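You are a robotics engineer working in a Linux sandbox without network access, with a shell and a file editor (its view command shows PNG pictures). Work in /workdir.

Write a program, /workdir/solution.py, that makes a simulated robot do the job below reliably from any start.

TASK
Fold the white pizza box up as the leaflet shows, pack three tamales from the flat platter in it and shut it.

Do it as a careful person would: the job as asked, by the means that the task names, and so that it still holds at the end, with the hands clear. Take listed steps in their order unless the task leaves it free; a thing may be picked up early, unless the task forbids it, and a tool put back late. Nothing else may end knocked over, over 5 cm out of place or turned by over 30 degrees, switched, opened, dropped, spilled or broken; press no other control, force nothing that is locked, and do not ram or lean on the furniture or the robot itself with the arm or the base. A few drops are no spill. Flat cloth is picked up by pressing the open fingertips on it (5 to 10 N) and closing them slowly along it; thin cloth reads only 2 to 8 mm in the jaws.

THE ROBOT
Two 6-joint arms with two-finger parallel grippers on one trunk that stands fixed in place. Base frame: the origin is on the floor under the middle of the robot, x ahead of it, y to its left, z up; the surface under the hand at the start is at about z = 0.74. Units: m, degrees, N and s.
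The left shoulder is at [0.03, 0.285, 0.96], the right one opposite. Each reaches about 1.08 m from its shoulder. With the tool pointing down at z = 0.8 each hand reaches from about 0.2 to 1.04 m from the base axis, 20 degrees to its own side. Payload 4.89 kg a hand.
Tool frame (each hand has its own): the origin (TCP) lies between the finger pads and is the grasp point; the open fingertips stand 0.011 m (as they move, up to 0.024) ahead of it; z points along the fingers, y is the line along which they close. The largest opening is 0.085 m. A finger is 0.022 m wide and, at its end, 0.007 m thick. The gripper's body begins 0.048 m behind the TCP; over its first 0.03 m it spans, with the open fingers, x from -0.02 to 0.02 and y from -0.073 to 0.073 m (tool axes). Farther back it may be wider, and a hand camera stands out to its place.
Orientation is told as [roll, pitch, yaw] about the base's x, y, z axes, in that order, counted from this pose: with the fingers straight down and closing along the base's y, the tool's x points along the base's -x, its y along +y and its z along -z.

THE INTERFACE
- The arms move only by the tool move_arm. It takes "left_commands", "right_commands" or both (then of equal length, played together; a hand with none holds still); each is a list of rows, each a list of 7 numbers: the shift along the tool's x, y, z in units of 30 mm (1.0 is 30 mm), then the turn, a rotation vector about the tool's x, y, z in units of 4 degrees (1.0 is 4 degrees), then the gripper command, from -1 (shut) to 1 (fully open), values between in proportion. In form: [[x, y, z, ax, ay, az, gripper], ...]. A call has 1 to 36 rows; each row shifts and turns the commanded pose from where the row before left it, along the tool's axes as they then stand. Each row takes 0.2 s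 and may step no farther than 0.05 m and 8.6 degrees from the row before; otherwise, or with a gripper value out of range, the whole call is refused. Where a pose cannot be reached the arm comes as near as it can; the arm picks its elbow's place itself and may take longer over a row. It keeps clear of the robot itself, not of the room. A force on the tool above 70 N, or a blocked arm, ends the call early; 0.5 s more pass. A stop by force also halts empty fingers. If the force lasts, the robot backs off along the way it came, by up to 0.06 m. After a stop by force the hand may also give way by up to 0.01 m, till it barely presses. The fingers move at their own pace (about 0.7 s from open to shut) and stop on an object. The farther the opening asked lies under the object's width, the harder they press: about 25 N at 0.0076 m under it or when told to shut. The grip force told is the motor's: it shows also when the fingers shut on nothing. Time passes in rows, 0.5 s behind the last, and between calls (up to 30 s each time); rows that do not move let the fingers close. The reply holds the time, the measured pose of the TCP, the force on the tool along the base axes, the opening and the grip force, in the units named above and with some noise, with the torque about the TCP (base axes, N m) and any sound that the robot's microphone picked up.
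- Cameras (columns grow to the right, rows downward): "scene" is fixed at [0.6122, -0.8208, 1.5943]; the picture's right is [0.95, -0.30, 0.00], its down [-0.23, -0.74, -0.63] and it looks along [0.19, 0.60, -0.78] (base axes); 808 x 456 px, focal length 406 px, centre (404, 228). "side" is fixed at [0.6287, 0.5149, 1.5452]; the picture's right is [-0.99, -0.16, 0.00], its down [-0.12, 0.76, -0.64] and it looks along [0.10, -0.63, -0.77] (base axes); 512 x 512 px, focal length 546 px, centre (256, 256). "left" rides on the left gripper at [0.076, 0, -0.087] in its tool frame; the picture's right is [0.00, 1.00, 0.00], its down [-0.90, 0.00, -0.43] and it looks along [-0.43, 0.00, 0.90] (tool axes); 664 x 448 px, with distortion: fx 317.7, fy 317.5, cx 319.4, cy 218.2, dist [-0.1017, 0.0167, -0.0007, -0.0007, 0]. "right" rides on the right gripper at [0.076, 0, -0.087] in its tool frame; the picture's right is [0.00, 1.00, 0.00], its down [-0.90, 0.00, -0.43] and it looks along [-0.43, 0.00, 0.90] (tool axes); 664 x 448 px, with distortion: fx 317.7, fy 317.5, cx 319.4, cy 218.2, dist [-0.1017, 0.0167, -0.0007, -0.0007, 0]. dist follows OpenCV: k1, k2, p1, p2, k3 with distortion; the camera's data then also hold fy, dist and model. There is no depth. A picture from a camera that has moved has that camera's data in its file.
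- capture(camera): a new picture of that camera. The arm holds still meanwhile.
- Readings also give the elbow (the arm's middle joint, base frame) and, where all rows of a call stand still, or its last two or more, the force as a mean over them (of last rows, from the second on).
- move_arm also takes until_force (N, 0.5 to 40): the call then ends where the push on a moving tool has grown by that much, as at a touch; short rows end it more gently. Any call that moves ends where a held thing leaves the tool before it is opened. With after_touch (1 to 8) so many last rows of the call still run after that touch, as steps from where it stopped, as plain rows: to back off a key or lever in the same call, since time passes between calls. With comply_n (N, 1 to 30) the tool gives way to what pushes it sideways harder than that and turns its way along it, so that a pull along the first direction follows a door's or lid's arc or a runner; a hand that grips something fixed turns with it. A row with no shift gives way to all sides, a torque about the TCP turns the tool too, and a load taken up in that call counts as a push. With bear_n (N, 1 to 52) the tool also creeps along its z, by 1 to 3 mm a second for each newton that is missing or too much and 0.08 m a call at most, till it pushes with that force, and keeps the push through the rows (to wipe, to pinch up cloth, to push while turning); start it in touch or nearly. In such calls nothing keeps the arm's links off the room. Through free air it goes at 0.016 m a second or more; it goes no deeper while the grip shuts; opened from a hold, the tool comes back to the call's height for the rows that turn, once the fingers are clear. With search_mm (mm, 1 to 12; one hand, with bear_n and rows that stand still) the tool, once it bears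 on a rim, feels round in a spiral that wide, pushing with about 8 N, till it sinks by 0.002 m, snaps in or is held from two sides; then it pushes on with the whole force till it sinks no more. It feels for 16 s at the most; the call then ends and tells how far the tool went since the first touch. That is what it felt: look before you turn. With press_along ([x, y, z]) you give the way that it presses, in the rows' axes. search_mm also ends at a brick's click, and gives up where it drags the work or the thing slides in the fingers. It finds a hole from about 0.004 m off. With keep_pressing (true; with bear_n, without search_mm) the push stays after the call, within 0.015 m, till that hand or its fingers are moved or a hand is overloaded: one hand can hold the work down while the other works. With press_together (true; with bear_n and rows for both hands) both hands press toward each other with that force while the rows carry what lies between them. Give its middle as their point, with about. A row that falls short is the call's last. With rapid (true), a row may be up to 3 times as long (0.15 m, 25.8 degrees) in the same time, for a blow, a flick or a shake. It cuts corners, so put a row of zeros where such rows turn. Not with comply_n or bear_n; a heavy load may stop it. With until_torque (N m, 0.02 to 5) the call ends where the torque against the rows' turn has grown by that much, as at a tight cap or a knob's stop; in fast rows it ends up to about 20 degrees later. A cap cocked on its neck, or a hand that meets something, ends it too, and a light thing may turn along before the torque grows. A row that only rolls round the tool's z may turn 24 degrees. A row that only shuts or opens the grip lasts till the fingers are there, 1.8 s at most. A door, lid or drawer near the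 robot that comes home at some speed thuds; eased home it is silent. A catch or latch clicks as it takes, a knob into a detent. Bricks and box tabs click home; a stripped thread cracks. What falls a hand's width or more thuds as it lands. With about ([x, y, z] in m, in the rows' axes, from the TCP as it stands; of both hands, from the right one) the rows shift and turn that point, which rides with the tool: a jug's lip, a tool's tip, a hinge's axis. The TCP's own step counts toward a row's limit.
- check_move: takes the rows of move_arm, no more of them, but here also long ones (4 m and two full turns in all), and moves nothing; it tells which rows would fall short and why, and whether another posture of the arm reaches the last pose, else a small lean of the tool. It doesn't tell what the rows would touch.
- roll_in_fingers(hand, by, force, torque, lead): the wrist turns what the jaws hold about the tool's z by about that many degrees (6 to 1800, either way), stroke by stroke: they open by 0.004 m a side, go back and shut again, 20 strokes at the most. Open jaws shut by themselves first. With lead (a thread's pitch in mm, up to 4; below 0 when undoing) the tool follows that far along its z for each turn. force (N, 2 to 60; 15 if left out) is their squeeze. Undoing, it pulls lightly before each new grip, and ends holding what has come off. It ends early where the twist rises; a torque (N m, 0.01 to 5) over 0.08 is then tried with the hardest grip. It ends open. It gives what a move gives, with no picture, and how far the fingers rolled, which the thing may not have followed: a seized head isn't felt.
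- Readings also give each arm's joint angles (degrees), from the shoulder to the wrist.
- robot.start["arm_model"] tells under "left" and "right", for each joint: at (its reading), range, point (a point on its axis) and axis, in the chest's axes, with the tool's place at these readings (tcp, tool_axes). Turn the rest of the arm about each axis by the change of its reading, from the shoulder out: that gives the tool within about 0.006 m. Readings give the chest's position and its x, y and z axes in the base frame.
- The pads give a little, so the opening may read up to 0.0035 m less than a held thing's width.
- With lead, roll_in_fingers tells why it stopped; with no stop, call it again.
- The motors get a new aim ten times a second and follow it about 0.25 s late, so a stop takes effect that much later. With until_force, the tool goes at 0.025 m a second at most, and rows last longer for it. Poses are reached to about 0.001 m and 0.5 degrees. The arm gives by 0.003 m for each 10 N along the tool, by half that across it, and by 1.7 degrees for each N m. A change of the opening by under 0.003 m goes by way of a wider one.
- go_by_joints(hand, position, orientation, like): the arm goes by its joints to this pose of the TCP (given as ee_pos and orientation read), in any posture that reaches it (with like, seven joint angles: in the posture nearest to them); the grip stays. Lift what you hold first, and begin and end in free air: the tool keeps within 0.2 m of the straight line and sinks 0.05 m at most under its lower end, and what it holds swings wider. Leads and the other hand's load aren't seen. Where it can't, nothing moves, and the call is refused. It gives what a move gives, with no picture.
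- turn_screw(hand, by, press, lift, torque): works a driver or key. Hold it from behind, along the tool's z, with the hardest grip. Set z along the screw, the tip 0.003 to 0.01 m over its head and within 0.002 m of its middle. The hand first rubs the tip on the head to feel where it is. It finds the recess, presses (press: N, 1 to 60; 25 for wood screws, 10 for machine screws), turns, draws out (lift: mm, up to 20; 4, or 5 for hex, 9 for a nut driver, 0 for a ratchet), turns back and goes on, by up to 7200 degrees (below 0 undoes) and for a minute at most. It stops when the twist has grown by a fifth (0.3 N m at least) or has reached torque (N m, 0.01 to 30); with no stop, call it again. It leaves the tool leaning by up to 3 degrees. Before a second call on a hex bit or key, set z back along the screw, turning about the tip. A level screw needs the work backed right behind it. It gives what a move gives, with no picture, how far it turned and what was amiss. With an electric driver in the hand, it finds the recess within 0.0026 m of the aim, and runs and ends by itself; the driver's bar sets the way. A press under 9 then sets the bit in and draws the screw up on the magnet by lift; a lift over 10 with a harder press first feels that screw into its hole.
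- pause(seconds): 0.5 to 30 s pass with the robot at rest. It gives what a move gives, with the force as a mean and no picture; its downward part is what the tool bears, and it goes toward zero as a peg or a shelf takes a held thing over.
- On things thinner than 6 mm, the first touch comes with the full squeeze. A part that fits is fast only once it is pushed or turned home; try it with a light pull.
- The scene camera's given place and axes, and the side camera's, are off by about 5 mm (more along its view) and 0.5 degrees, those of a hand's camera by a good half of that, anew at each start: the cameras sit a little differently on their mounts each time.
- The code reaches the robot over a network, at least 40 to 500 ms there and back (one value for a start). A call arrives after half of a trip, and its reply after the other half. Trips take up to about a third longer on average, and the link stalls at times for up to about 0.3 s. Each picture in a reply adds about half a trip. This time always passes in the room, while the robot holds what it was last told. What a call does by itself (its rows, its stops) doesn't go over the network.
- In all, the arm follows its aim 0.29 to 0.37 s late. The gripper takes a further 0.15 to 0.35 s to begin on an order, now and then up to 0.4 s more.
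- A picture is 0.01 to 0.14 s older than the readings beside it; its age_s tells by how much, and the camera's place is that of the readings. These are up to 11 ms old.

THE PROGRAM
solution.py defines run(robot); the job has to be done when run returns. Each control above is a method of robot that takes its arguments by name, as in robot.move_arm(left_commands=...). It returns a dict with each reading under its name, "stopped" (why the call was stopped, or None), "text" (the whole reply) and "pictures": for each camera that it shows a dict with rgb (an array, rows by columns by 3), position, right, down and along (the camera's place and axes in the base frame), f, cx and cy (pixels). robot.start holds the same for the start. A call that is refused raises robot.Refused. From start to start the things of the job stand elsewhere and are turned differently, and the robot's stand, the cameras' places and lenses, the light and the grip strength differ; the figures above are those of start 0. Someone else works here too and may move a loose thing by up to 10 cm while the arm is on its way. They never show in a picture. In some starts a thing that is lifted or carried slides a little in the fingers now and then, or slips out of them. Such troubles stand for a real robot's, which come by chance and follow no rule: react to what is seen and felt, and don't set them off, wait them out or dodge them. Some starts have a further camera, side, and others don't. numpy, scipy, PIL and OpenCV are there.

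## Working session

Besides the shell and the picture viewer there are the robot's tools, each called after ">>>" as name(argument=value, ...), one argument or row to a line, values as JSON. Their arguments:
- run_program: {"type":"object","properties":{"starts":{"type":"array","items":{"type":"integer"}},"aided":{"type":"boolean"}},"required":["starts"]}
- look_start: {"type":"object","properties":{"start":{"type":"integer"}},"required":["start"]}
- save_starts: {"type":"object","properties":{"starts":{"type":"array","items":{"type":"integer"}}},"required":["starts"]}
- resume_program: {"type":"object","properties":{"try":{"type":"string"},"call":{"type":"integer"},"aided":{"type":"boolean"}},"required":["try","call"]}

Start 0 reads:
time_s: 0.0
left_ee_pos: [0.5314, 0.1788, 1.0105]
left_orientation: [0.0, 0.0, 0.0]
left_ft_force: [0.2, -0.2, -0.2]
left_torque: [0.01, 0.0, -0.02]
left_opening: 0.0852
left_grip_force: 0.0
left_joint angles: [12.4, 5.7, 0.0, 103.7, 109.4, 90.0, 12.4]
left_elbow: [0.1003, 0.4053, 1.3835]
right_ee_pos: [0.5643, -0.2994, 1.0512]
right_orientation: [0.0, 0.0, 0.0]
right_ft_force: [-0.1, 0.1, -0.6]
right_torque: [-0.05, 0.0, -0.03]
right_opening: 0.085
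right_grip_force: 0.2
right_joint angles: [-1.5, 2.7, 0.0, 100.9, 103.5, 90.0, -1.5]
right_elbow: [0.081, -0.4135, 1.3841]
chest position: [0.0, -0.0, 0.9599]
chest axes: [[1.0, 0.0, 0.0], [0.0, 1.0, 0.0], [0.0, 0.0, 1.0]]
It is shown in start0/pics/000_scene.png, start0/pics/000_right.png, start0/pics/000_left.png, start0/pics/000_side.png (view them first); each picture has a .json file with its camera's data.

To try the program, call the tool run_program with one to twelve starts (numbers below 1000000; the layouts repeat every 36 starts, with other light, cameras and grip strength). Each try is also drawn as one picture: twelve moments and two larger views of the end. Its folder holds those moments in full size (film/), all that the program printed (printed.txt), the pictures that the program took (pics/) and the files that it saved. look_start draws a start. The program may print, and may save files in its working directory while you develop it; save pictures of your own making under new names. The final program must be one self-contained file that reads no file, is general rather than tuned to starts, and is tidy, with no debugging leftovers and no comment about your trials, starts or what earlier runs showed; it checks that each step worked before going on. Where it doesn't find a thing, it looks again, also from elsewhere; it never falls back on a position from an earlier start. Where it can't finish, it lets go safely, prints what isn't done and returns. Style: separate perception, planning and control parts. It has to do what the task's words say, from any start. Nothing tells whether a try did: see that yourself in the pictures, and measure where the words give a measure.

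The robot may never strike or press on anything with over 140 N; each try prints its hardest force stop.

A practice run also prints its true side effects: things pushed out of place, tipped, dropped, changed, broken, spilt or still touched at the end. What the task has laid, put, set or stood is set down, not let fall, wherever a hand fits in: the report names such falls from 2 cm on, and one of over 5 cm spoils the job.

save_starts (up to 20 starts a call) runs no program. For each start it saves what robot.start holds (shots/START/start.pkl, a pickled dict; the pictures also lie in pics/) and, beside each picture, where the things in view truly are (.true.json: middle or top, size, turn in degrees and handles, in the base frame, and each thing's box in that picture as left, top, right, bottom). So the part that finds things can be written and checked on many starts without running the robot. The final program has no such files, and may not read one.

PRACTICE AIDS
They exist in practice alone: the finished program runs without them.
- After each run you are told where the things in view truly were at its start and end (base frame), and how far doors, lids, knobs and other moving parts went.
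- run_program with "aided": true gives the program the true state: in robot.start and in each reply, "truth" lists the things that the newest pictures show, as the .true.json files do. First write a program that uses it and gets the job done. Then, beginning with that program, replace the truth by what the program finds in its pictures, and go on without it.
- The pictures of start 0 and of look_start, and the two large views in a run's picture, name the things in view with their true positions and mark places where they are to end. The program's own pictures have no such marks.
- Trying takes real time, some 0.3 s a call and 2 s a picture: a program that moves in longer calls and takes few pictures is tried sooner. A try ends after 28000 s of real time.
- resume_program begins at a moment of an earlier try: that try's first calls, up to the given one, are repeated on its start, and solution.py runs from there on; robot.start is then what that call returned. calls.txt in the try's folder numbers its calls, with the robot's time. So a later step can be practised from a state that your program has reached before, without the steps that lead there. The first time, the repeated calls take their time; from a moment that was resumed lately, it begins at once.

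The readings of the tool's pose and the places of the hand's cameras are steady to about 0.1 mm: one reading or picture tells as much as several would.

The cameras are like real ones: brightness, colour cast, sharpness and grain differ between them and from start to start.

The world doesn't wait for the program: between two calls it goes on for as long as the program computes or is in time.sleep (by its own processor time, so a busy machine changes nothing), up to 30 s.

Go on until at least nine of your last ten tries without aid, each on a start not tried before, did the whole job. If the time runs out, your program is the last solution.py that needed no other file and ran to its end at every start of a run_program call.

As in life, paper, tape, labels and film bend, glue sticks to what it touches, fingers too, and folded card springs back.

```bash
cd /workdir; ls -laR . | head -50; cat start0/pics/*.json; nproc; free -g; python3 -V
```

```text
.:
total 16
drwxr-xr-x  4 agent agent 4096 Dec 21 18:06 .
drwxr-xr-x 22 root  root  4096 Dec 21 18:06 ..
drwxr-xr-x  2 agent agent 4096 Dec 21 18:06 pics
drwxr-xr-x  3 agent agent 4096 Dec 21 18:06 start0

./pics:
total 8
drwxr-xr-x 2 agent agent 4096 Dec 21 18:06 .
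drwxr-xr-x 4 agent agent 4096 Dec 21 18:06 ..

./start0:
total 12
drwxr-xr-x 3 agent agent 4096 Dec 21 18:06 .
drwxr-xr-x 4 agent agent 4096 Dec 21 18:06 ..
drwxr-xr-x 2 agent agent 4096 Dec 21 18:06 pics

./start0/pics:
total 1664
drwxr-xr-x 2 agent agent   4096 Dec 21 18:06 .
drwxr-xr-x 3 agent agent   4096 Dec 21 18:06 ..
-rw-r--r-- 1 agent agent    271 Jan  1  1970 000_left.json
-rw-r--r-- 1 agent agent 396010 Jan  1  1970 000_left.png
-rw-r--r-- 1 agent agent    275 Jan  1  1970 000_right.json
-rw-r--r-- 1 agent agent 368211 Jan  1  1970 000_right.png
-rw-r--r-- 1 agent agent    197 Jan  1  1970 000_scene.json
-rw-r--r-- 1 agent agent 519498 Jan  1  1970 000_scene.png
-rw-r--r-- 1 agent agent    197 Jan  1  1970 000_side.json
-rw-r--r-- 1 agent agent 392713 Jan  1  1970 000_side.png
{"position": [0.4547, 0.1794, 1.0972], "right": [0.0009, 1.0, 0.0007], "down": [0.9028, -0.0011, 0.43], "along": [0.43, 0.0002, -0.9028], "f": 317.7, "cx": 319.4, "cy": 218.2, "fy": 317.5, "dist": [-0.1017, 0.0167, -0.0007, -0.0007, 0], "model": "radial", "age_s": 0.027}{"position": [0.4871, -0.299, 1.1379], "right": [0.0008, 1.0, 0.0009], "down": [0.9027, -0.0011, 0.4302], "along": [0.4302, 0.0005, -0.9027], "f": 317.7, "cx": 319.4, "cy": 218.2, "fy": 317.5, "dist": [-0.1017, 0.0167, -0.0007, -0.0007, 0], "model": "radial", "age_s": 0.044}{"position": [0.6122, -0.8208, 1.5943], "right": [0.9543, -0.2989, 0.0], "down": [-0.232, -0.7406, -0.6307], "along": [0.1885, 0.6018, -0.7761], "f": 405.5, "cx": 404.0, "cy": 228.0, "age_s": 0.05}{"position": [0.6287, 0.5149, 1.5452], "right": [-0.9879, -0.1554, 0.0], "down": [-0.12, 0.7628, -0.6354], "along": [0.0987, -0.6277, -0.7722], "f": 546.5, "cx": 256.0, "cy": 256.0, "age_s": 0.057}2
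               total        used        free      shared  buff/cache   available
Mem:               3           0           3           0           0           3
Swap:              0           0           0
Python 3.13.15
```

View /workdir/start0/pics/000_scene.png

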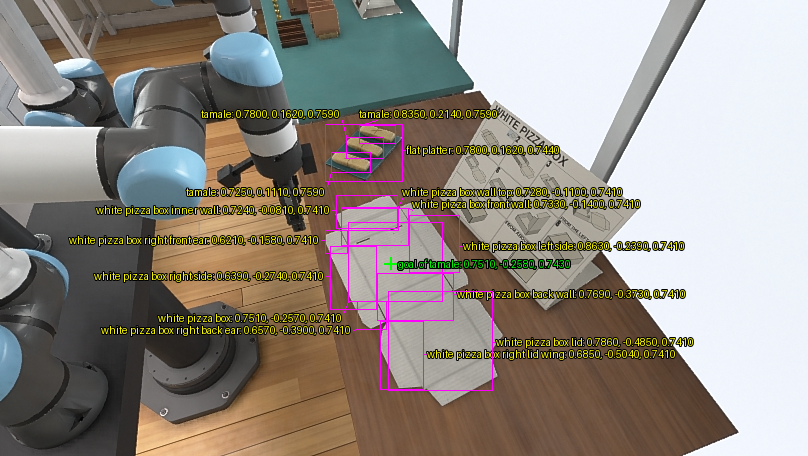

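View /workdir/start0/pics/000_right.png

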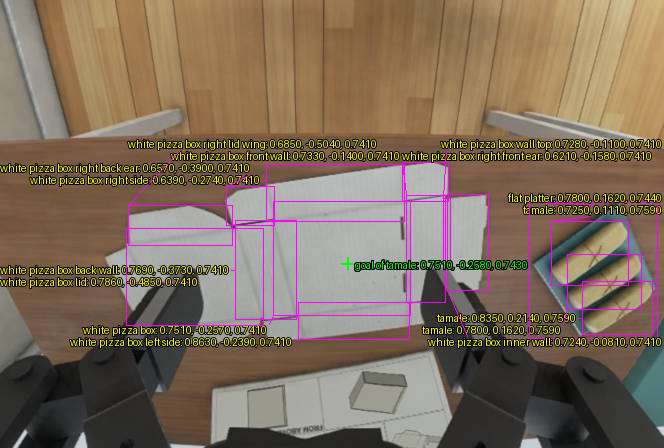

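View /workdir/start0/pics/000_left.png

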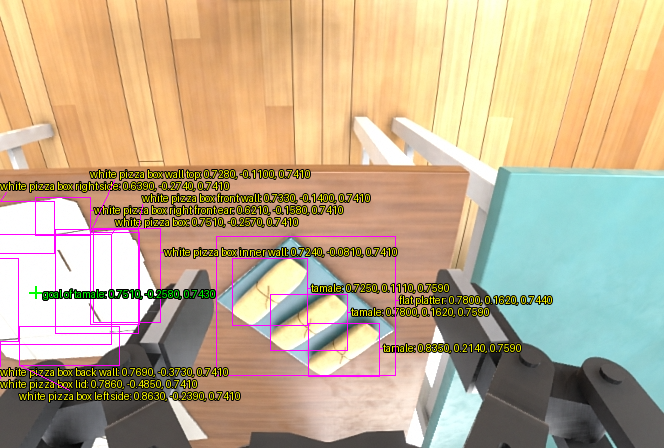

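View /workdir/start0/pics/000_side.png

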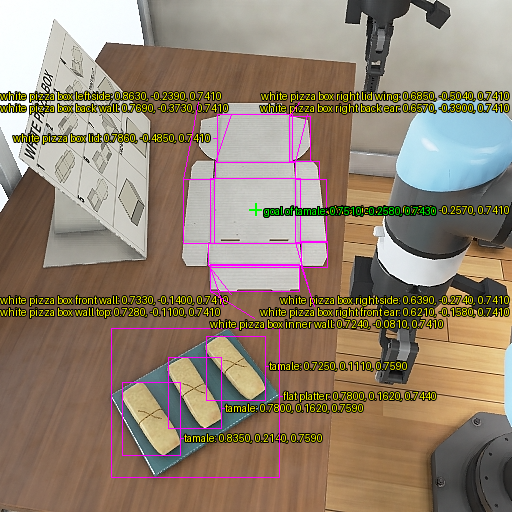

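>>> save_starts(
  starts=[0,1,2,3,4,5,6,7,8,9,10,11,12,13,14,15,16,17,18,19],
)

```text
shots/0: start.pkl, pics/000_scene.true.json, pics/000_right.true.json, pics/000_left.true.json, pics/000_side.true.json
shots/1: start.pkl, pics/000_scene.true.json, pics/000_right.true.json, pics/000_left.true.json, pics/000_side.true.json
shots/2: start.pkl, pics/000_scene.true.json, pics/000_right.true.json, pics/000_left.true.json, pics/000_side.true.json
shots/3: start.pkl, pics/000_scene.true.json, pics/000_right.true.json, pics/000_left.true.json, pics/000_side.true.json
shots/4: start.pkl, pics/000_scene.true.json, pics/000_right.true.json, pics/000_left.true.json, pics/000_side.true.json
shots/5: start.pkl, pics/000_scene.true.json, pics/000_right.true.json, pics/000_left.true.json, pics/000_side.true.json
shots/6: start.pkl, pics/000_scene.true.json, pics/000_right.true.json, pics/000_left.true.json, pics/000_side.true.json
shots/7: start.pkl, pics/000_scene.true.json, pics/000_right.true.json, pics/000_left.true.json, pics/000_side.true.json
shots/8: start.pkl, pics/000_scene.true.json, pics/000_right.true.json, pics/000_left.true.json, pics/000_side.true.json
shots/9: start.pkl, pics/000_scene.true.json, pics/000_right.true.json, pics/000_left.true.json, pics/000_side.true.json
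shots/10: start.pkl, pics/000_scene.true.json, pics/000_right.true.json, pics/000_left.true.json, pics/000_side.true.json
shots/11: start.pkl, pics/000_scene.true.json, pics/000_right.true.json, pics/000_left.true.json, pics/000_side.true.json
shots/12: start.pkl, pics/000_scene.true.json, pics/000_right.true.json, pics/000_left.true.json, pics/000_side.true.json
shots/13: start.pkl, pics/000_scene.true.json, pics/000_right.true.json, pics/000_left.true.json, pics/000_side.true.json
shots/14: start.pkl, pics/000_scene.true.json, pics/000_right.true.json, pics/000_left.true.json, pics/000_side.true.json
shots/15: start.pkl, pics/000_scene.true.json, pics/000_right.true.json, pics/000_left.true.json, pics/000_side.true.json
shots/16: start.pkl, pics/000_scene.true.json, pics/000_right.true.json, pics/000_left.true.json, pics/000_side.true.json
shots/17: start.pkl, pics/000_scene.true.json, pics/000_right.true.json, pics/000_left.true.json, pics/000_side.true.json
shots/18: start.pkl, pics/000_scene.true.json, pics/000_right.true.json, pics/000_left.true.json, pics/000_side.true.json
shots/19: start.pkl, pics/000_scene.true.json, pics/000_right.true.json, pics/000_left.true.json, pics/000_side.true.json
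```

```bash
cd /workdir; ls -R shots | head -40
```

```text
shots:
0
1
10
11
12
13
14
15
16
17
18
19
2
3
4
5
6
7
8
9

shots/0:
pics
start.pkl

shots/0/pics:
000_left.json
000_left.png
000_left.true.json
000_right.json
000_right.png
000_right.true.json
000_scene.json
000_scene.png
000_scene.true.json
000_side.json
000_side.png
000_side.true.json
```

```bash
cd /workdir; cat shots/0/pics/000_scene.true.json; echo; python3 -c "
import pickle
d=pickle.load(open('shots/0/start.pkl','rb'))
for k,v in d.items():
    if k=='pictures':
        for c,p in v.items(): print(c,{a:(b.shape if a=='rgb' else b) for a,b in p.items()})
    else: print(k,v)
"; pip list 2>/dev/null
```

```text
{"time_s": 0.0, "things": [{"name": "white pizza box", "centre": [0.751, -0.257, 0.741], "size": [0.173, 0.183, 0.003], "yaw": -171.0, "tilt": 0, "foot_top_z": [0.74, 0.743], "box": [348, 222, 442, 301]}, {"name": "tamale", "centre": [0.725, 0.111, 0.759], "size": [0.12, 0.039, 0.023], "yaw": 137.0, "tilt": 0, "foot_top_z": [0.748, 0.771], "box": [331, 152, 370, 172]}, {"name": "white pizza box inside", "top": [0.751, -0.258, 0.743], "size": [0.146, 0.146], "yaw": -171.0}, {"name": "tamale", "centre": [0.835, 0.214, 0.759], "size": [0.12, 0.039, 0.023], "yaw": 136.0, "tilt": 0, "foot_top_z": [0.748, 0.771], "box": [359, 125, 395, 143]}, {"name": "tamale", "centre": [0.78, 0.162, 0.759], "size": [0.12, 0.039, 0.023], "yaw": 131.0, "tilt": 0, "foot_top_z": [0.748, 0.771], "box": [346, 137, 383, 158]}, {"name": "white pizza box right side", "centre": [0.639, -0.274, 0.741], "moves": "turns", "axis": [-0.15, 0.99, 0.0], "pivot": [0.665, -0.27, 0.741], "now": 0.0, "shut_open": [90.0, 0.0], "box": [330, 246, 376, 309]}, {"name": "white pizza box right back ear", "centre": [0.657, -0.39, 0.741], "handles":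 [[0.665, -0.412, 0.741]], "moves": "turns", "axis": [-0.99, -0.15, 0.0], "pivot": [0.652, -0.361, 0.741], "now": 0.0, "shut_open": [90.0, 0.0], "box": [357, 301, 386, 329]}, {"name": "white pizza box right front ear", "centre": [0.621, -0.158, 0.741], "handles": [[0.622, -0.135, 0.741]], "moves": "turns", "axis": [0.99, 0.15, 0.0], "pivot": [0.625, -0.187, 0.741], "now": -0.0, "shut_open": [90.0, 0.0], "box": [325, 230, 347, 253]}, {"name": "flat platter", "centre": [0.78, 0.162, 0.744], "size": [0.15, 0.22, 0.008], "yaw": 133.0, "tilt": 0, "foot_top_z": [0.74, 0.748], "box": [325, 124, 402, 181]}, {"name": "white pizza box back wall", "centre": [0.769, -0.373, 0.741], "moves": "turns", "axis": [-0.99, -0.15, 0.0], "pivot": [0.765, -0.347, 0.741], "now": -0.0, "shut_open": [90.0, 0.0], "box": [377, 273, 453, 320]}, {"name": "white pizza box front wall", "centre": [0.733, -0.14, 0.741], "moves": "turns", "axis": [0.99, 0.15, 0.0], "pivot": [0.737, -0.166, 0.741], "now": -0.0, "shut_open": [90.0, 0.0], "box": [341, 208, 408, 245]}, {"name": "white pizza box right lid wing", "centre": [0.685, -0.504, 0.741], "handles": [[0.671, -0.519, 0.741]], "moves": "turns", "axis": [-0.15, 0.99, 0.0], "pivot": [0.705, -0.498, 0.741], "now": 0.0, "shut_open": [90.0, 0.0], "box": [380, 321, 423, 389]}, {"name": "white pizza box wall top", "centre": [0.728, -0.11, 0.741], "moves": "turns", "axis": [0.99, 0.15, 0.0], "pivot": [0.729, -0.114, 0.741], "now": -0.0, "shut_open": [90.0, 0.0], "box": [341, 207, 398, 230]}, {"name": "white pizza box inner wall", "centre": [0.724, -0.081, 0.741], "handles": [[0.721, -0.063, 0.741]], "moves": "turns", "axis": [0.99, 0.15, 0.0], "pivot": [0.728, -0.107, 0.741], "now": -0.0, "shut_open": [90.0, 0.0], "box": [336, 195, 397, 228]}, {"name": "white pizza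 box lid", "centre": [0.786, -0.485, 0.741], "moves": "turns", "axis": [-0.99, -0.15, 0.0], "pivot": [0.773, -0.399, 0.741], "now": 0.0, "shut_open": [90.0, 0.0], "box": [388, 291, 492, 390]}, {"name": "white pizza box left side", "centre": [0.863, -0.239, 0.741], "moves": "turns", "axis": [0.15, -0.99, 0.0], "pivot": [0.836, -0.243, 0.741], "now": 0.0, "shut_open": [90.0, 0.0], "box": [409, 215, 459, 272]}]}
stopped None
text time_s: 0.0
left_ee_pos: [0.5314, 0.1788, 1.0105]
left_orientation: [0.0, 0.0, 0.0]
left_ft_force: [0.2, -0.2, -0.2]
left_torque: [0.01, 0.0, -0.02]
left_opening: 0.0852
left_grip_force: 0.0
left_joint angles: [12.4, 5.7, 0.0, 103.7, 109.4, 90.0, 12.4]
left_elbow: [0.1003, 0.4053, 1.3835]
right_ee_pos: [0.5643, -0.2994, 1.0512]
right_orientation: [0.0, 0.0, 0.0]
right_ft_force: [-0.1, 0.1, -0.6]
right_torque: [-0.05, 0.0, -0.03]
right_opening: 0.085
right_grip_force: 0.2
right_joint angles: [-1.5, 2.7, 0.0, 100.9, 103.5, 90.0, -1.5]
right_elbow: [0.081, -0.4135, 1.3841]
chest position: [0.0, -0.0, 0.9599]
chest axes: [[1.0, 0.0, 0.0], [0.0, 1.0, 0.0], [0.0, 0.0, 1.0]]
time_s 0.0
left_ee_pos [0.5314, 0.1788, 1.0105]
left_orientation [0.0, 0.0, 0.0]
left_ft_force [0.2, -0.2, -0.2]
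left_torque [0.01, 0.0, -0.02]
left_opening 0.0852
left_grip_force 0.0
left_joint angles [12.4, 5.7, 0.0, 103.7, 109.4, 90.0, 12.4]
left_elbow [0.1003, 0.4053, 1.3835]
right_ee_pos [0.5643, -0.2994, 1.0512]
right_orientation [0.0, 0.0, 0.0]
right_ft_force [-0.1, 0.1, -0.6]
right_torque [-0.05, 0.0, -0.03]
right_opening 0.085
right_grip_force 0.2
right_joint angles [-1.5, 2.7, 0.0, 100.9, 103.5, 90.0, -1.5]
right_elbow [0.081, -0.4135, 1.3841]
chest position [0.0, -0.0, 0.9599]
chest axes [[1.0, 0.0, 0.0], [0.0, 1.0, 0.0], [0.0, 0.0, 1.0]]
scene {'position': array([ 0.6122, -0.8208,  1.5943]), 'right': array([ 0.9543, -0.2989,  0.    ]), 'down': array([-0.232 , -0.7406, -0.6307]), 'along': array([ 0.1885,  0.6018, -0.7761]), 'f': 405.5, 'cx': 404.0, 'cy': 228.0, 'age_s': 0.05, 'rgb': (456, 808, 3)}
right {'position': array([ 0.4871, -0.299 ,  1.1379]), 'right': array([8.e-04, 1.e+00, 9.e-04]), 'down': array([ 0.9027, -0.0011,  0.4302]), 'along': array([ 4.302e-01,  5.000e-04, -9.027e-01]), 'f': 317.7, 'cx': 319.4, 'cy': 218.2, 'fy': 317.5, 'dist': array([-0.1017,  0.0167, -0.0007, -0.0007,  0.    ]), 'model': 'radial', 'age_s': 0.044, 'rgb': (448, 664, 3)}
left {'position': array([0.4547, 0.1794, 1.0972]), 'right': array([9.e-04, 1.e+00, 7.e-04]), 'down': array([ 0.9028, -0.0011,  0.43  ]), 'along': array([ 4.300e-01,  2.000e-04, -9.028e-01]), 'f': 317.7, 'cx': 319.4, 'cy': 218.2, 'fy': 317.5, 'dist': array([-0.1017,  0.0167, -0.0007, -0.0007,  0.    ]), 'model': 'radial', 'age_s': 0.027, 'rgb': (448, 664, 3)}
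side {'position': array([0.6287, 0.5149, 1.5452]), 'right': array([-0.9879, -0.1554,  0.    ]), 'down': array([-0.12  ,  0.7628, -0.6354]), 'along': array([ 0.0987, -0.6277, -0.7722]), 'f': 546.5, 'cx': 256.0, 'cy': 256.0, 'age_s': 0.057, 'rgb': (512, 512, 3)}
arm_model {'left': {'at': [12.43, 5.73, 0.0, 103.68, 109.41, 90.0, 12.43], 'range': [[-170.0, 170.0], [-95.0, 112.0], [0.0, 0.0], [2.0, 164.0], [-66.0, 273.0], [-170.0, 170.0], [-175.0, 175.0]], 'point': [[0.06, 0.42, 0.0], [0.0303, 0.2852, 0.0], [0.0303, 0.2852, 0.0], [0.0999, 0.404, 0.4229], [0.461, 0.3244, 0.2926], [0.4336, 0.2004, 0.2926], [0.5313, 0.1789, 0.1926]], 'axis': [[0.0, 0.0, -1.0], [0.2153, 0.9765, 0.0], [0.0, 0.0, 0.0], [0.2153, 0.9765, 0.0], [-0.2153, -0.9765, 0.0], [0.9765, -0.2153, 0.0], [0.0, 0.0, 1.0]], 'slides': [False, False, False, False, False, False, False], 'tcp': [0.5313, 0.1789, 0.0506], 'tool_axes': [[-1.0, 0.0001, 0.0], [0.0001, 1.0, 0.0], [0.0, 0.0, -1.0]]}, 'right': {'at': [-1.53, 2.66, 0.0, 100.85, 103.51, 90.0, -1.53], 'range': [[-170.0, 170.0], [-95.0, 112.0], [0.0, 0.0], [2.0, 164.0], [-66.0, 273.0], [-170.0, 170.0], [-175.0, 175.0]], 'point': [[0.06, -0.42, 0.0], [0.0637, -0.2821, 0.0], [0.0637, -0.2821, 0.0], [0.0799, -0.4135, 0.4245], [0.4609, -0.4237, 0.333], [0.4643, -0.2968, 0.333], [0.5643, -0.2995, 0.233]], 'axis': [[0.0, 0.0, 1.0], [0.0268, 0.9996, 0.0], [0.0, 0.0, 0.0], [0.0268, 0.9996, 0.0], [-0.0268, -0.9996, 0.0], [-0.9996, 0.0268, -0.0001], [0.0001, 0.0, -1.0]], 'slides': [False, False, False, False, False, False, False], 'tcp': [0.5643, -0.2995, 0.0909], 'tool_axes': [[-1.0, 0.0, -0.0001], [0.0, 1.0, 0.0], [0.0001, 0.0, -1.0]]}}
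```

>>> save_starts(
  starts=[20,21,22,23,24,25,26,27,28,29,30,31,32,33,34,35],
)

```text
shots/20: start.pkl, pics/000_scene.true.json, pics/000_right.true.json, pics/000_left.true.json, pics/000_side.true.json
shots/21: start.pkl, pics/000_scene.true.json, pics/000_right.true.json, pics/000_left.true.json, pics/000_side.true.json
shots/22: start.pkl, pics/000_scene.true.json, pics/000_right.true.json, pics/000_left.true.json, pics/000_side.true.json
shots/23: start.pkl, pics/000_scene.true.json, pics/000_right.true.json, pics/000_left.true.json, pics/000_side.true.json
shots/24: start.pkl, pics/000_scene.true.json, pics/000_right.true.json, pics/000_left.true.json, pics/000_side.true.json
shots/25: start.pkl, pics/000_scene.true.json, pics/000_right.true.json, pics/000_left.true.json, pics/000_side.true.json
shots/26: start.pkl, pics/000_scene.true.json, pics/000_right.true.json, pics/000_left.true.json, pics/000_side.true.json
shots/27: start.pkl, pics/000_scene.true.json, pics/000_right.true.json, pics/000_left.true.json, pics/000_side.true.json
shots/28: start.pkl, pics/000_scene.true.json, pics/000_right.true.json, pics/000_left.true.json, pics/000_side.true.json
shots/29: start.pkl, pics/000_scene.true.json, pics/000_right.true.json, pics/000_left.true.json, pics/000_side.true.json
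shots/30: start.pkl, pics/000_scene.true.json, pics/000_right.true.json, pics/000_left.true.json, pics/000_side.true.json
shots/31: start.pkl, pics/000_scene.true.json, pics/000_right.true.json, pics/000_left.true.json, pics/000_side.true.json
shots/32: start.pkl, pics/000_scene.true.json, pics/000_right.true.json, pics/000_left.true.json, pics/000_side.true.json
shots/33: start.pkl, pics/000_scene.true.json, pics/000_right.true.json, pics/000_left.true.json, pics/000_side.true.json
shots/34: start.pkl, pics/000_scene.true.json, pics/000_right.true.json, pics/000_left.true.json, pics/000_side.true.json
shots/35: start.pkl, pics/000_scene.true.json, pics/000_right.true.json, pics/000_left.true.json, pics/000_side.true.json
```

```bash
cd /workdir; cat > summ.py <<'E'
import json,glob,pickle,numpy as np
for s in range(36):
    th={}
    tam=[]
    for f in glob.glob(f'shots/{s}/pics/*.true.json'):
        for t in json.load(open(f))['things']:
            if t['name']=='tamale':
                if t['centre'] not in [x['centre'] for x in tam]: tam.append(t)
            else: th[t['name']]=t
    d=pickle.load(open(f'shots/{s}/start.pkl','rb'))
    b=th['white pizza box']; p=[v for k,v in th.items() if 'platter' in k or 'plate' in k][0]
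    print(s,'box',b['centre'],b['size'],b['yaw'],'|',p['name'],p['centre'],p['size'],p['yaw'],len(tam),tam[0]['size'],[t['yaw'] for t in tam],list(d['pictures']),d['chest position'],d['left_ee_pos'],d['right_ee_pos'],[k for k in th if 'pizza' not in k and 'platter' not in k])
E
python3 summ.py
python3 -c "
from PIL import Image
for part in range(3):
    W=Image.new('RGB',(808*3//3*2//1,456*4*2//3))
    W=Image.new('RGB',(606*3,342*4))
    for i in range(12):
        im=Image.open(f'shots/{part*12+i}/pics/000_scene.png').resize((606,342))
        W.paste(im,((i%3)*606,(i//3)*342))
    W.save(f'pics/all{part}.png')
"
```

```text
0 box [0.751, -0.257, 0.741] [0.173, 0.183, 0.003] -171.0 | flat platter [0.78, 0.162, 0.744] [0.15, 0.22, 0.008] 133.0 3 [0.12, 0.039, 0.023] [137.0, 136.0, 131.0] ['scene', 'right', 'left', 'side'] [0.0, -0.0, 0.9599] [0.5314, 0.1788, 1.0105] [0.5643, -0.2994, 1.0512] []
1 box [0.76, -0.084, 0.741] [0.173, 0.183, 0.003] 160.0 | flat platter [0.82, 0.311, 0.744] [0.15, 0.22, 0.008] -54.0 3 [0.12, 0.039, 0.023] [-50.0, -51.0, -56.0] ['scene', 'right', 'left', 'side'] [-0.0001, 0.0001, 0.9598] [0.5721, 0.2899, 1.0164] [0.5446, -0.1329, 1.0027] []Traceback (most recent call last):
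  File "/workdir/summ.py", line 11, in <module>
    b=th['white pizza box']; p=[v for k,v in th.items() if 'platter' in k or 'plate' in k][0]
                               ~~~~~~~~~~~~~~~~~~~~~~~~~~~~~~~~~~~~~~~~~~~~~~~~~~~~~~~~~~~^^^
IndexError: list index out of range
```

View /workdir/pics/all0.png

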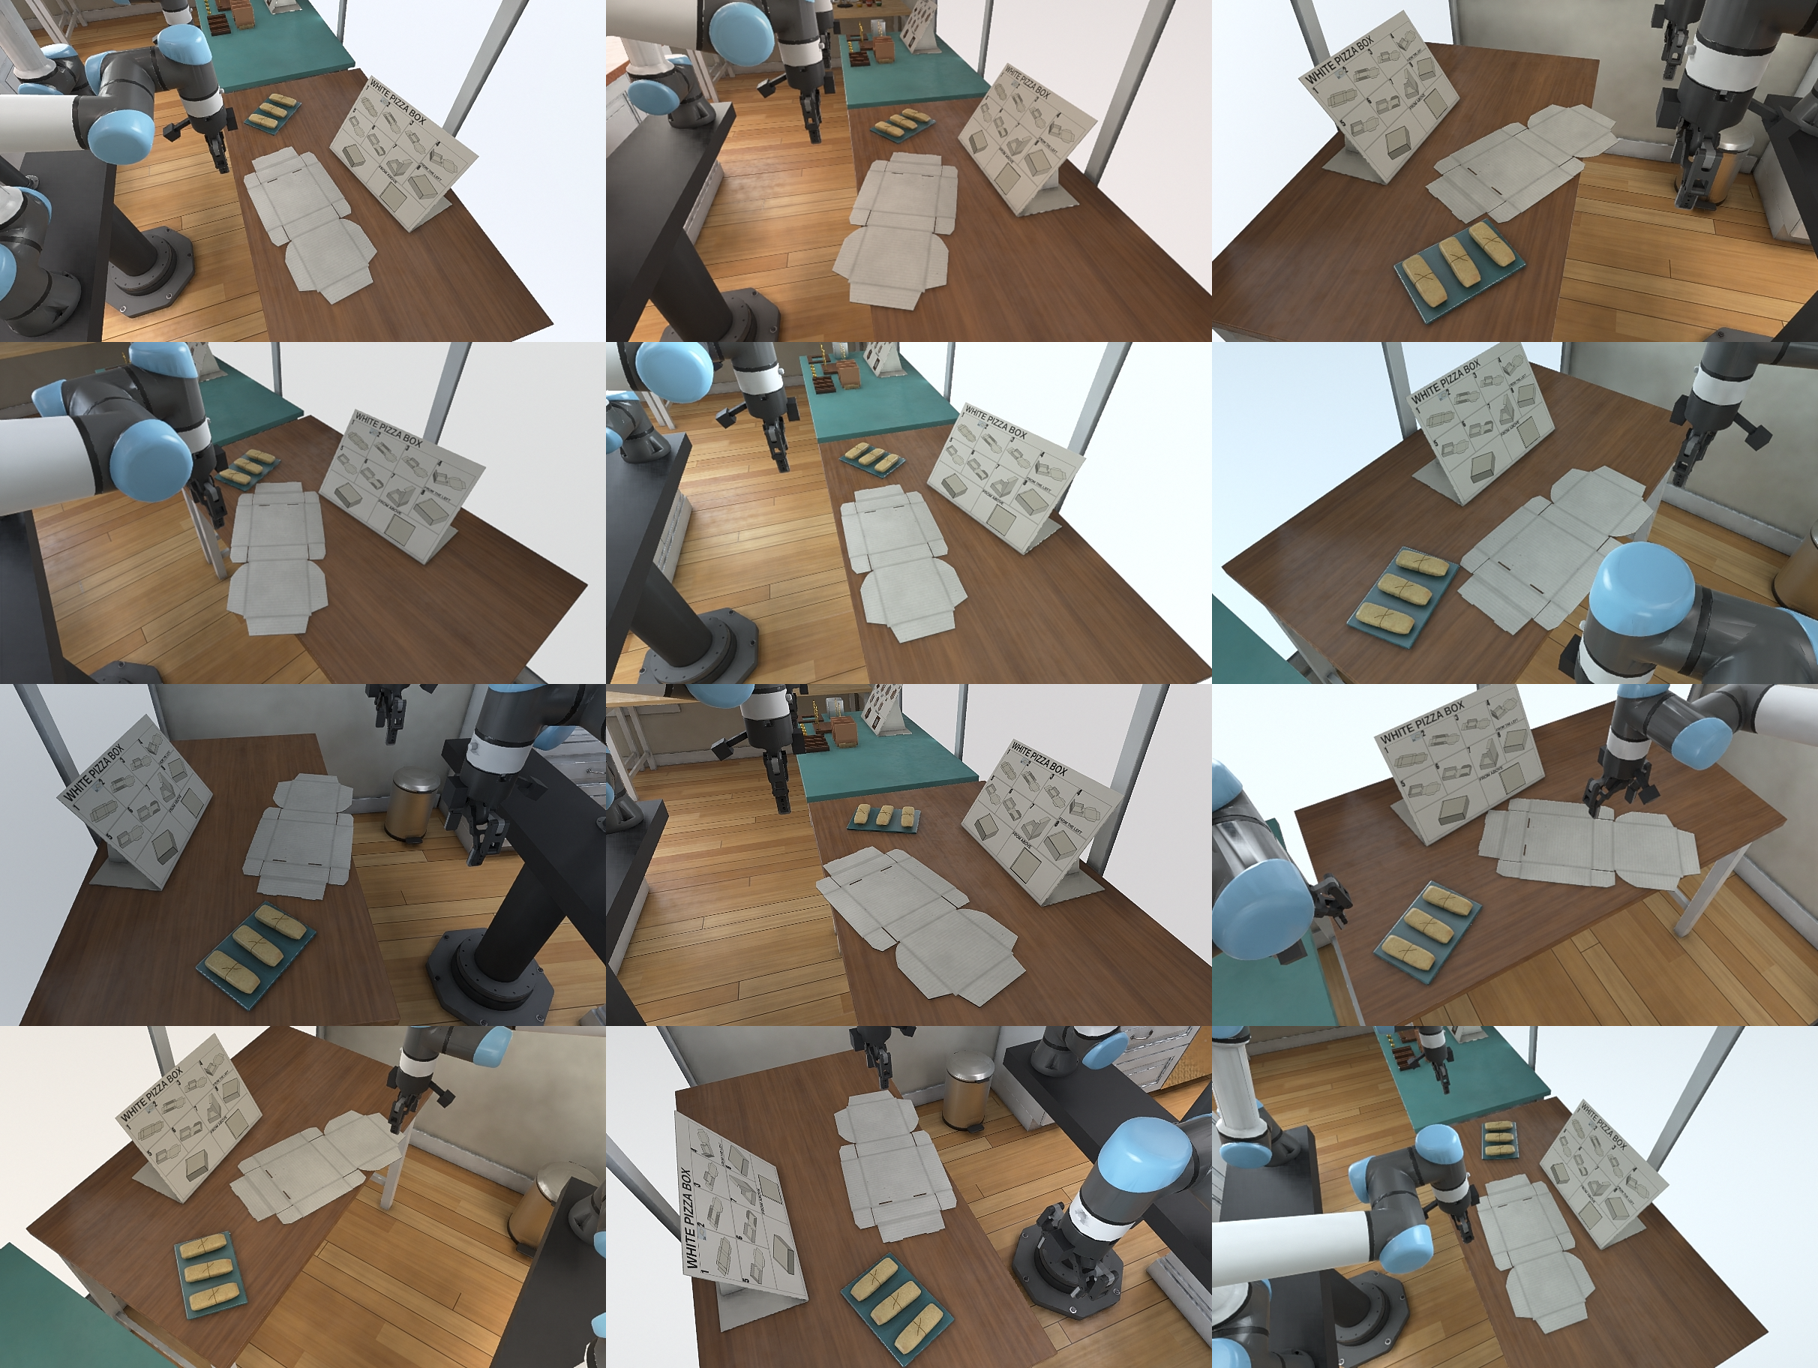

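```bash
cd /workdir; cat > summ.py <<'E'
import json,glob,pickle,numpy as np
for s in range(36):
    th={}
    tam=[]
    for f in glob.glob(f'shots/{s}/pics/*.true.json'):
        for t in json.load(open(f))['things']:
            if t['name']=='tamale':
                if t['centre'] not in [x['centre'] for x in tam]: tam.append(t)
            else: th[t['name']]=t
    d=pickle.load(open(f'shots/{s}/start.pkl','rb'))
    b=th['white pizza box']; p=[v for k,v in th.items() if 'platter' in k or 'plate' in k]
    p=p[0] if p else dict(name='',centre='',size='',yaw='')
    print(s,'box',b['centre'],b['size'],b['yaw'],'|',p['centre'],p['yaw'],len(tam),tam[0]['size'],[(t['centre'][:2],t['yaw']) for t in tam],len(d['pictures']),d['chest position'],d['left_ee_pos'],d['right_ee_pos'],[k for k in th if 'pizza' not in k and 'platter' not in k])
E
python3 summ.py; pip list 2>/dev/null; python3 -c "import mujoco" ; which gcc g++
```

```text
0 box [0.751, -0.257, 0.741] [0.173, 0.183, 0.003] -171.0 | [0.78, 0.162, 0.744] 133.0 3 [0.12, 0.039, 0.023] [([0.725, 0.111], 137.0), ([0.835, 0.214], 136.0), ([0.78, 0.162], 131.0)] 4 [0.0, -0.0, 0.9599] [0.5314, 0.1788, 1.0105] [0.5643, -0.2994, 1.0512] []
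1 box [0.76, -0.084, 0.741] [0.173, 0.183, 0.003] 160.0 | [0.82, 0.311, 0.744] -54.0 3 [0.12, 0.039, 0.023] [([0.881, 0.356], -50.0), ([0.76, 0.267], -51.0), ([0.82, 0.311], -56.0)] 4 [-0.0001, 0.0001, 0.9598] [0.5721, 0.2899, 1.0164] [0.5446, -0.1329, 1.0027] []
2 box [0.845, -0.123, 0.741] [0.173, 0.183, 0.003] 146.0 |   3 [0.12, 0.039, 0.023] [([0.917, 0.254], 141.0), ([0.868, 0.198], 136.0), ([0.818, 0.142], 142.0)] 4 [-0.0001, 0.0, 0.96] [0.5252, 0.1958, 1.0545] [0.5155, -0.2206, 1.013] []
3 box [0.781, -0.102, 0.741] [0.173, 0.183, 0.003] 146.0 | [0.85, 0.202, 0.744] 111.0 3 [0.12, 0.039, 0.023] [([0.78, 0.176], 115.0), ([0.92, 0.229], 114.0), ([0.85, 0.202], 109.0)] 4 [-0.0, -0.0001, 0.96] [0.6691, 0.3885, 1.0068] [0.5456, -0.2357, 1.0416] []
4 box [0.825, -0.168, 0.741] [0.173, 0.183, 0.003] 178.0 |   3 [0.12, 0.039, 0.023] [([0.856, 0.215], 35.0), ([0.901, 0.155], 40.0), ([0.81, 0.275], 41.0)] 4 [-0.0, 0.0, 0.96] [0.5118, 0.2287, 1.0339] [0.584, -0.1941, 1.0551] []
5 box [0.78, 0.052, 0.741] [0.173, 0.183, 0.003] 175.0 |   3 [0.12, 0.039, 0.023] [([0.982, 0.244], -162.0), ([0.964, 0.317], -168.0), ([0.946, 0.389], -163.0)] 4 [0.0003, -0.0001, 0.96] [0.4958, 0.3912, 0.9871] [0.5582, -0.0516, 1.0506] []
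6 box [0.745, -0.103, 0.741] [0.173, 0.183, 0.003] 165.0 |   3 [0.12, 0.039, 0.023] [([0.925, 0.29], 140.0), ([0.823, 0.181], 141.0), ([0.874, 0.235], 135.0)] 4 [0.0002, 0.0001, 0.9599] [0.5064, 0.2402, 1.0164] [0.549, -0.1129, 1.0527] []
7 box [0.763, -0.062, 0.741] [0.173, 0.183, 0.003] -160.0 | [0.844, 0.299, 0.744] -114.0 3 [0.12, 0.039, 0.023] [([0.776, 0.33], -111.0), ([0.844, 0.299], -116.0), ([0.913, 0.268], -110.0)] 4 [-0.0001, 0.0001, 0.9601] [0.6058, 0.4012, 1.041] [0.5538, -0.0873, 1.0387] []
8 box [0.812, -0.187, 0.741] [0.173, 0.183, 0.003] 144.0 |   3 [0.12, 0.039, 0.023] [([0.769, 0.152], -144.0), ([0.69, 0.279], -145.0), ([0.729, 0.215], -150.0)] 4 [0.0002, -0.0, 0.96] [0.6192, 0.3929, 1.0748] [0.6819, -0.2135, 0.9787] []
9 box [0.841, -0.178, 0.741] [0.173, 0.183, 0.003] 158.0 |   3 [0.12, 0.039, 0.023] [([0.851, 0.237], -131.0), ([0.793, 0.284], -126.0), ([0.909, 0.19], -125.0)] 4 [0.0001, 0.0, 0.9601] [0.3824, 0.6265, 0.9979] [0.5882, -0.2345, 1.0523] []
10 box [0.71, -0.215, 0.741] [0.173, 0.183, 0.003] 173.0 |   3 [0.12, 0.039, 0.023] [([0.843, 0.136], 18.0), ([0.868, 0.065], 23.0), ([0.818, 0.207], 24.0)] 4 [-0.0, -0.0002, 0.9599] [0.5973, 0.2706, 1.0071] [0.7014, -0.334, 0.9965] []
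11 box [0.795, -0.225, 0.741] [0.173, 0.183, 0.003] 174.0 | [0.882, 0.183, 0.744] -21.0 3 [0.12, 0.039, 0.023] [([0.854, 0.113], -18.0), ([0.882, 0.183], -23.0), ([0.909, 0.253], -17.0)] 4 [-0.0001, -0.0001, 0.96] [0.7098, 0.2846, 0.9986] [0.5784, -0.297, 0.983] []
12 box [0.769, -0.18, 0.741] [0.173, 0.183, 0.003] -151.0 | [0.82, 0.175, 0.744] 40.0 3 [0.12, 0.039, 0.023] [([0.772, 0.233], 44.0), ([0.82, 0.175], 38.0), ([0.868, 0.118], 43.0)] 4 [-0.0002, -0.0001, 0.9601] [0.6829, 0.2983, 1.0708] [0.5958, -0.3122, 1.0391] []
13 box [0.737, -0.105, 0.741] [0.173, 0.183, 0.003] -171.0 |   3 [0.12, 0.039, 0.023] [([0.891, 0.323], -17.0), ([0.864, 0.253], -23.0), ([0.837, 0.183], -18.0)] 4 [-0.0, -0.0001, 0.96] [0.6641, 0.3475, 1.074] [0.63, -0.1436, 1.0482] []
14 box [0.697, -0.225, 0.741] [0.173, 0.183, 0.003] 163.0 | [0.863, 0.139, 0.744] -117.0 3 [0.12, 0.039, 0.023] [([0.863, 0.139], -119.0), ([0.93, 0.104], -113.0), ([0.796, 0.174], -114.0)] 4 [-0.0001, 0.0001, 0.96] [0.6916, 0.2782, 0.9997] [0.6415, -0.2836, 1.0781] []
15 box [0.779, -0.097, 0.741] [0.173, 0.183, 0.003] -158.0 |   3 [0.12, 0.039, 0.023] [([0.92, 0.119], -29.0), ([0.999, 0.246], -28.0), ([0.96, 0.182], -34.0)] 4 [0.0002, -0.0001, 0.9601] [0.562, 0.3241, 1.0154] [0.5353, -0.1664, 1.0642] []
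16 box [0.859, -0.248, 0.741] [0.173, 0.183, 0.003] 180.0 | [0.754, 0.193, 0.744] -170.0 3 [0.12, 0.039, 0.023] [([0.754, 0.193], -172.0), ([0.767, 0.119], -166.0), ([0.741, 0.266], -167.0)] 4 [-0.0002, 0.0002, 0.96] [0.6576, 0.3017, 1.0128] [0.5654, -0.1998, 1.0443] []
17 box [0.819, -0.176, 0.741] [0.173, 0.183, 0.003] 165.0 | [0.882, 0.234, 0.744] 154.0 3 [0.12, 0.039, 0.023] [([0.916, 0.302], 157.0), ([0.882, 0.234], 152.0), ([0.849, 0.167], 158.0)] 4 [-0.0, 0.0002, 0.96] [0.6043, 0.2422, 1.0632] [0.6249, -0.2288, 1.0479] []
18 box [0.743, -0.191, 0.741] [0.173, 0.183, 0.003] -164.0 | [0.812, 0.19, 0.744] 57.0 3 [0.12, 0.039, 0.023] [([0.812, 0.19], 55.0), ([0.749, 0.231], 61.0), ([0.874, 0.149], 60.0)] 4 [0.0001, -0.0001, 0.9601] [0.6698, 0.2768, 1.0557] [0.5666, -0.2563, 1.0682] []
19 box [0.821, -0.1, 0.741] [0.173, 0.183, 0.003] -175.0 | [0.82, 0.263, 0.744] -132.0 3 [0.12, 0.039, 0.023] [([0.764, 0.313], -129.0), ([0.82, 0.263], -134.0), ([0.875, 0.212], -128.0)] 4 [-0.0, 0.0001, 0.96] [0.557, 0.3304, 1.0579] [0.5439, -0.1359, 1.0559] []
20 box [0.794, -0.188, 0.741] [0.173, 0.183, 0.003] -154.0 | [0.806, 0.188, 0.744] -118.0 3 [0.12, 0.039, 0.023] [([0.74, 0.223], -115.0), ([0.872, 0.152], -114.0), ([0.806, 0.188], -120.0)] 4 [-0.0, 0.0, 0.96] [0.6023, 0.3538, 1.0338] [0.5343, -0.17, 1.0176] []
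21 box [0.749, -0.223, 0.741] [0.173, 0.183, 0.003] 165.0 |   3 [0.12, 0.039, 0.023] [([0.779, 0.173], -24.0), ([0.807, 0.242], -18.0), ([0.751, 0.103], -19.0)] 4 [0.0002, -0.0002, 0.9601] [0.5725, 0.2624, 1.0761] [0.5805, -0.3179, 0.99] []
22 box [0.793, -0.224, 0.741] [0.173, 0.183, 0.003] 177.0 |   3 [0.12, 0.039, 0.023] [([0.834, 0.169], -49.0), ([0.888, 0.22], -43.0), ([0.779, 0.117], -44.0)] 4 [0.0, -0.0, 0.96] [0.6046, 0.2883, 1.081] [0.6138, -0.3107, 1.009] []
23 box [0.771, -0.221, 0.741] [0.173, 0.183, 0.003] 137.0 | [0.844, 0.148, 0.744] -99.0 3 [0.12, 0.039, 0.023] [([0.918, 0.137], -95.0), ([0.844, 0.148], -101.0), ([0.769, 0.16], -96.0)] 4 [0.0001, -0.0002, 0.9599] [0.55, 0.2647, 1.0209] [0.5701, -0.3311, 0.9878] []
24 box [0.724, -0.243, 0.741] [0.173, 0.183, 0.003] 168.0 |   3 [0.12, 0.039, 0.023] [([0.947, 0.201], 128.0), ([0.824, 0.115], 129.0), ([0.886, 0.158], 123.0)] 4 [0.0001, 0.0001, 0.96] [0.6902, 0.2927, 1.0437] [0.5637, -0.2307, 0.9736] []
25 box [0.713, -0.234, 0.741] [0.173, 0.183, 0.003] 147.0 | [0.76, 0.198, 0.744] 115.0 3 [0.12, 0.039, 0.023] [([0.76, 0.198], 113.0), ([0.692, 0.167], 119.0), ([0.828, 0.229], 118.0)] 4 [0.0001, 0.0, 0.96] [0.704, 0.3169, 0.9785] [0.7096, -0.2541, 0.9844] []
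26 box [0.794, -0.102, 0.741] [0.173, 0.183, 0.003] -174.0 | [0.952, 0.258, 0.744] 121.0 3 [0.12, 0.039, 0.023] [([0.952, 0.258], 119.0), ([0.888, 0.219], 125.0), ([1.016, 0.296], 124.0)] 4 [-0.0001, -0.0, 0.96] [0.6667, 0.4415, 1.0122] [0.5471, -0.1224, 1.0544] []
27 box [0.771, -0.14, 0.741] [0.173, 0.183, 0.003] -180.0 | [0.808, 0.215, 0.744] 34.0 3 [0.12, 0.039, 0.023] [([0.808, 0.215], 32.0), ([0.767, 0.277], 38.0), ([0.85, 0.152], 37.0)] 4 [-0.0001, 0.0001, 0.96] [0.7306, 0.3342, 0.986] [0.536, -0.1635, 1.0421] []
28 box [0.775, -0.2, 0.741] [0.173, 0.183, 0.003] 172.0 | [0.73, 0.178, 0.744] -21.0 3 [0.12, 0.039, 0.023] [([0.703, 0.108], -18.0), ([0.757, 0.248], -17.0), ([0.73, 0.178], -23.0)] 4 [-0.0, -0.0, 0.96] [0.6556, 0.3763, 0.9926] [0.6714, -0.2328, 0.9869] []
29 box [0.753, -0.199, 0.741] [0.173, 0.183, 0.003] 0.0 | [0.881, 0.248, 0.744] 85.0 3 [0.12, 0.039, 0.023] [([0.956, 0.241], 88.0), ([0.881, 0.248], 83.0), ([0.806, 0.256], 89.0)] 4 [-0.0001, 0.0001, 0.9602] [0.6097, 0.3408, 0.9985] [0.5089, -0.2348, 1.0712] []
30 box [0.835, -0.236, 0.741] [0.173, 0.183, 0.003] 176.0 | [0.847, 0.149, 0.744] -40.0 3 [0.12, 0.039, 0.023] [([0.847, 0.149], -42.0), ([0.799, 0.092], -37.0), ([0.895, 0.207], -36.0)] 4 [0.0001, -0.0, 0.9597] [0.5775, 0.2405, 0.9864] [0.5682, -0.2287, 1.0311] []
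31 box [0.736, -0.179, 0.741] [0.173, 0.183, 0.003] -170.0 | [0.851, 0.2, 0.744] -162.0 3 [0.12, 0.039, 0.023] [([0.851, 0.2], -164.0), ([0.828, 0.272], -159.0), ([0.875, 0.129], -158.0)] 4 [-0.0001, -0.0, 0.9599] [0.581, 0.2344, 0.9764] [0.6089, -0.1847, 1.0007] []
32 box [0.775, -0.036, 0.741] [0.173, 0.183, 0.003] -148.0 |   3 [0.12, 0.039, 0.023] [([0.908, 0.3], -170.0), ([0.917, 0.226], -175.0), ([0.926, 0.151], -169.0)] 4 [-0.0001, 0.0, 0.9599] [0.5391, 0.3303, 1.0437] [0.5921, -0.1555, 0.999] []
33 box [0.74, -0.155, 0.741] [0.173, 0.183, 0.003] -178.0 |   3 [0.12, 0.039, 0.023] [([0.783, 0.27], -125.0), ([0.901, 0.178], -124.0), ([0.842, 0.224], -130.0)] 4 [0.0001, -0.0001, 0.9599] [0.5679, 0.219, 0.9758] [0.6281, -0.2044, 0.9733] []
34 box [0.789, -0.215, 0.741] [0.173, 0.183, 0.003] 166.0 | [0.755, 0.154, 0.744] 82.0 3 [0.12, 0.039, 0.023] [([0.829, 0.144], 85.0), ([0.755, 0.154], 80.0), ([0.681, 0.164], 86.0)] 4 [-0.0, 0.0001, 0.9601] [0.542, 0.1434, 1.0629] [0.5157, -0.3064, 1.0321] []
35 box [0.788, -0.103, 0.741] [0.173, 0.183, 0.003] 143.0 | [0.763, 0.229, 0.744] -33.0 3 [0.12, 0.039, 0.023] [([0.722, 0.166], -30.0), ([0.804, 0.292], -29.0), ([0.763, 0.229], -35.0)] 4 [0.0002, 0.0001, 0.9598] [0.5565, 0.3612, 0.9924] [0.7202, -0.2319, 0.9755] []which: no gcc in (/usr/local/sbin:/usr/local/bin:/usr/sbin:/usr/bin:/sbin:/bin)
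which: no g++ in (/usr/local/sbin:/usr/local/bin:/usr/sbin:/usr/bin:/sbin:/bin)
```

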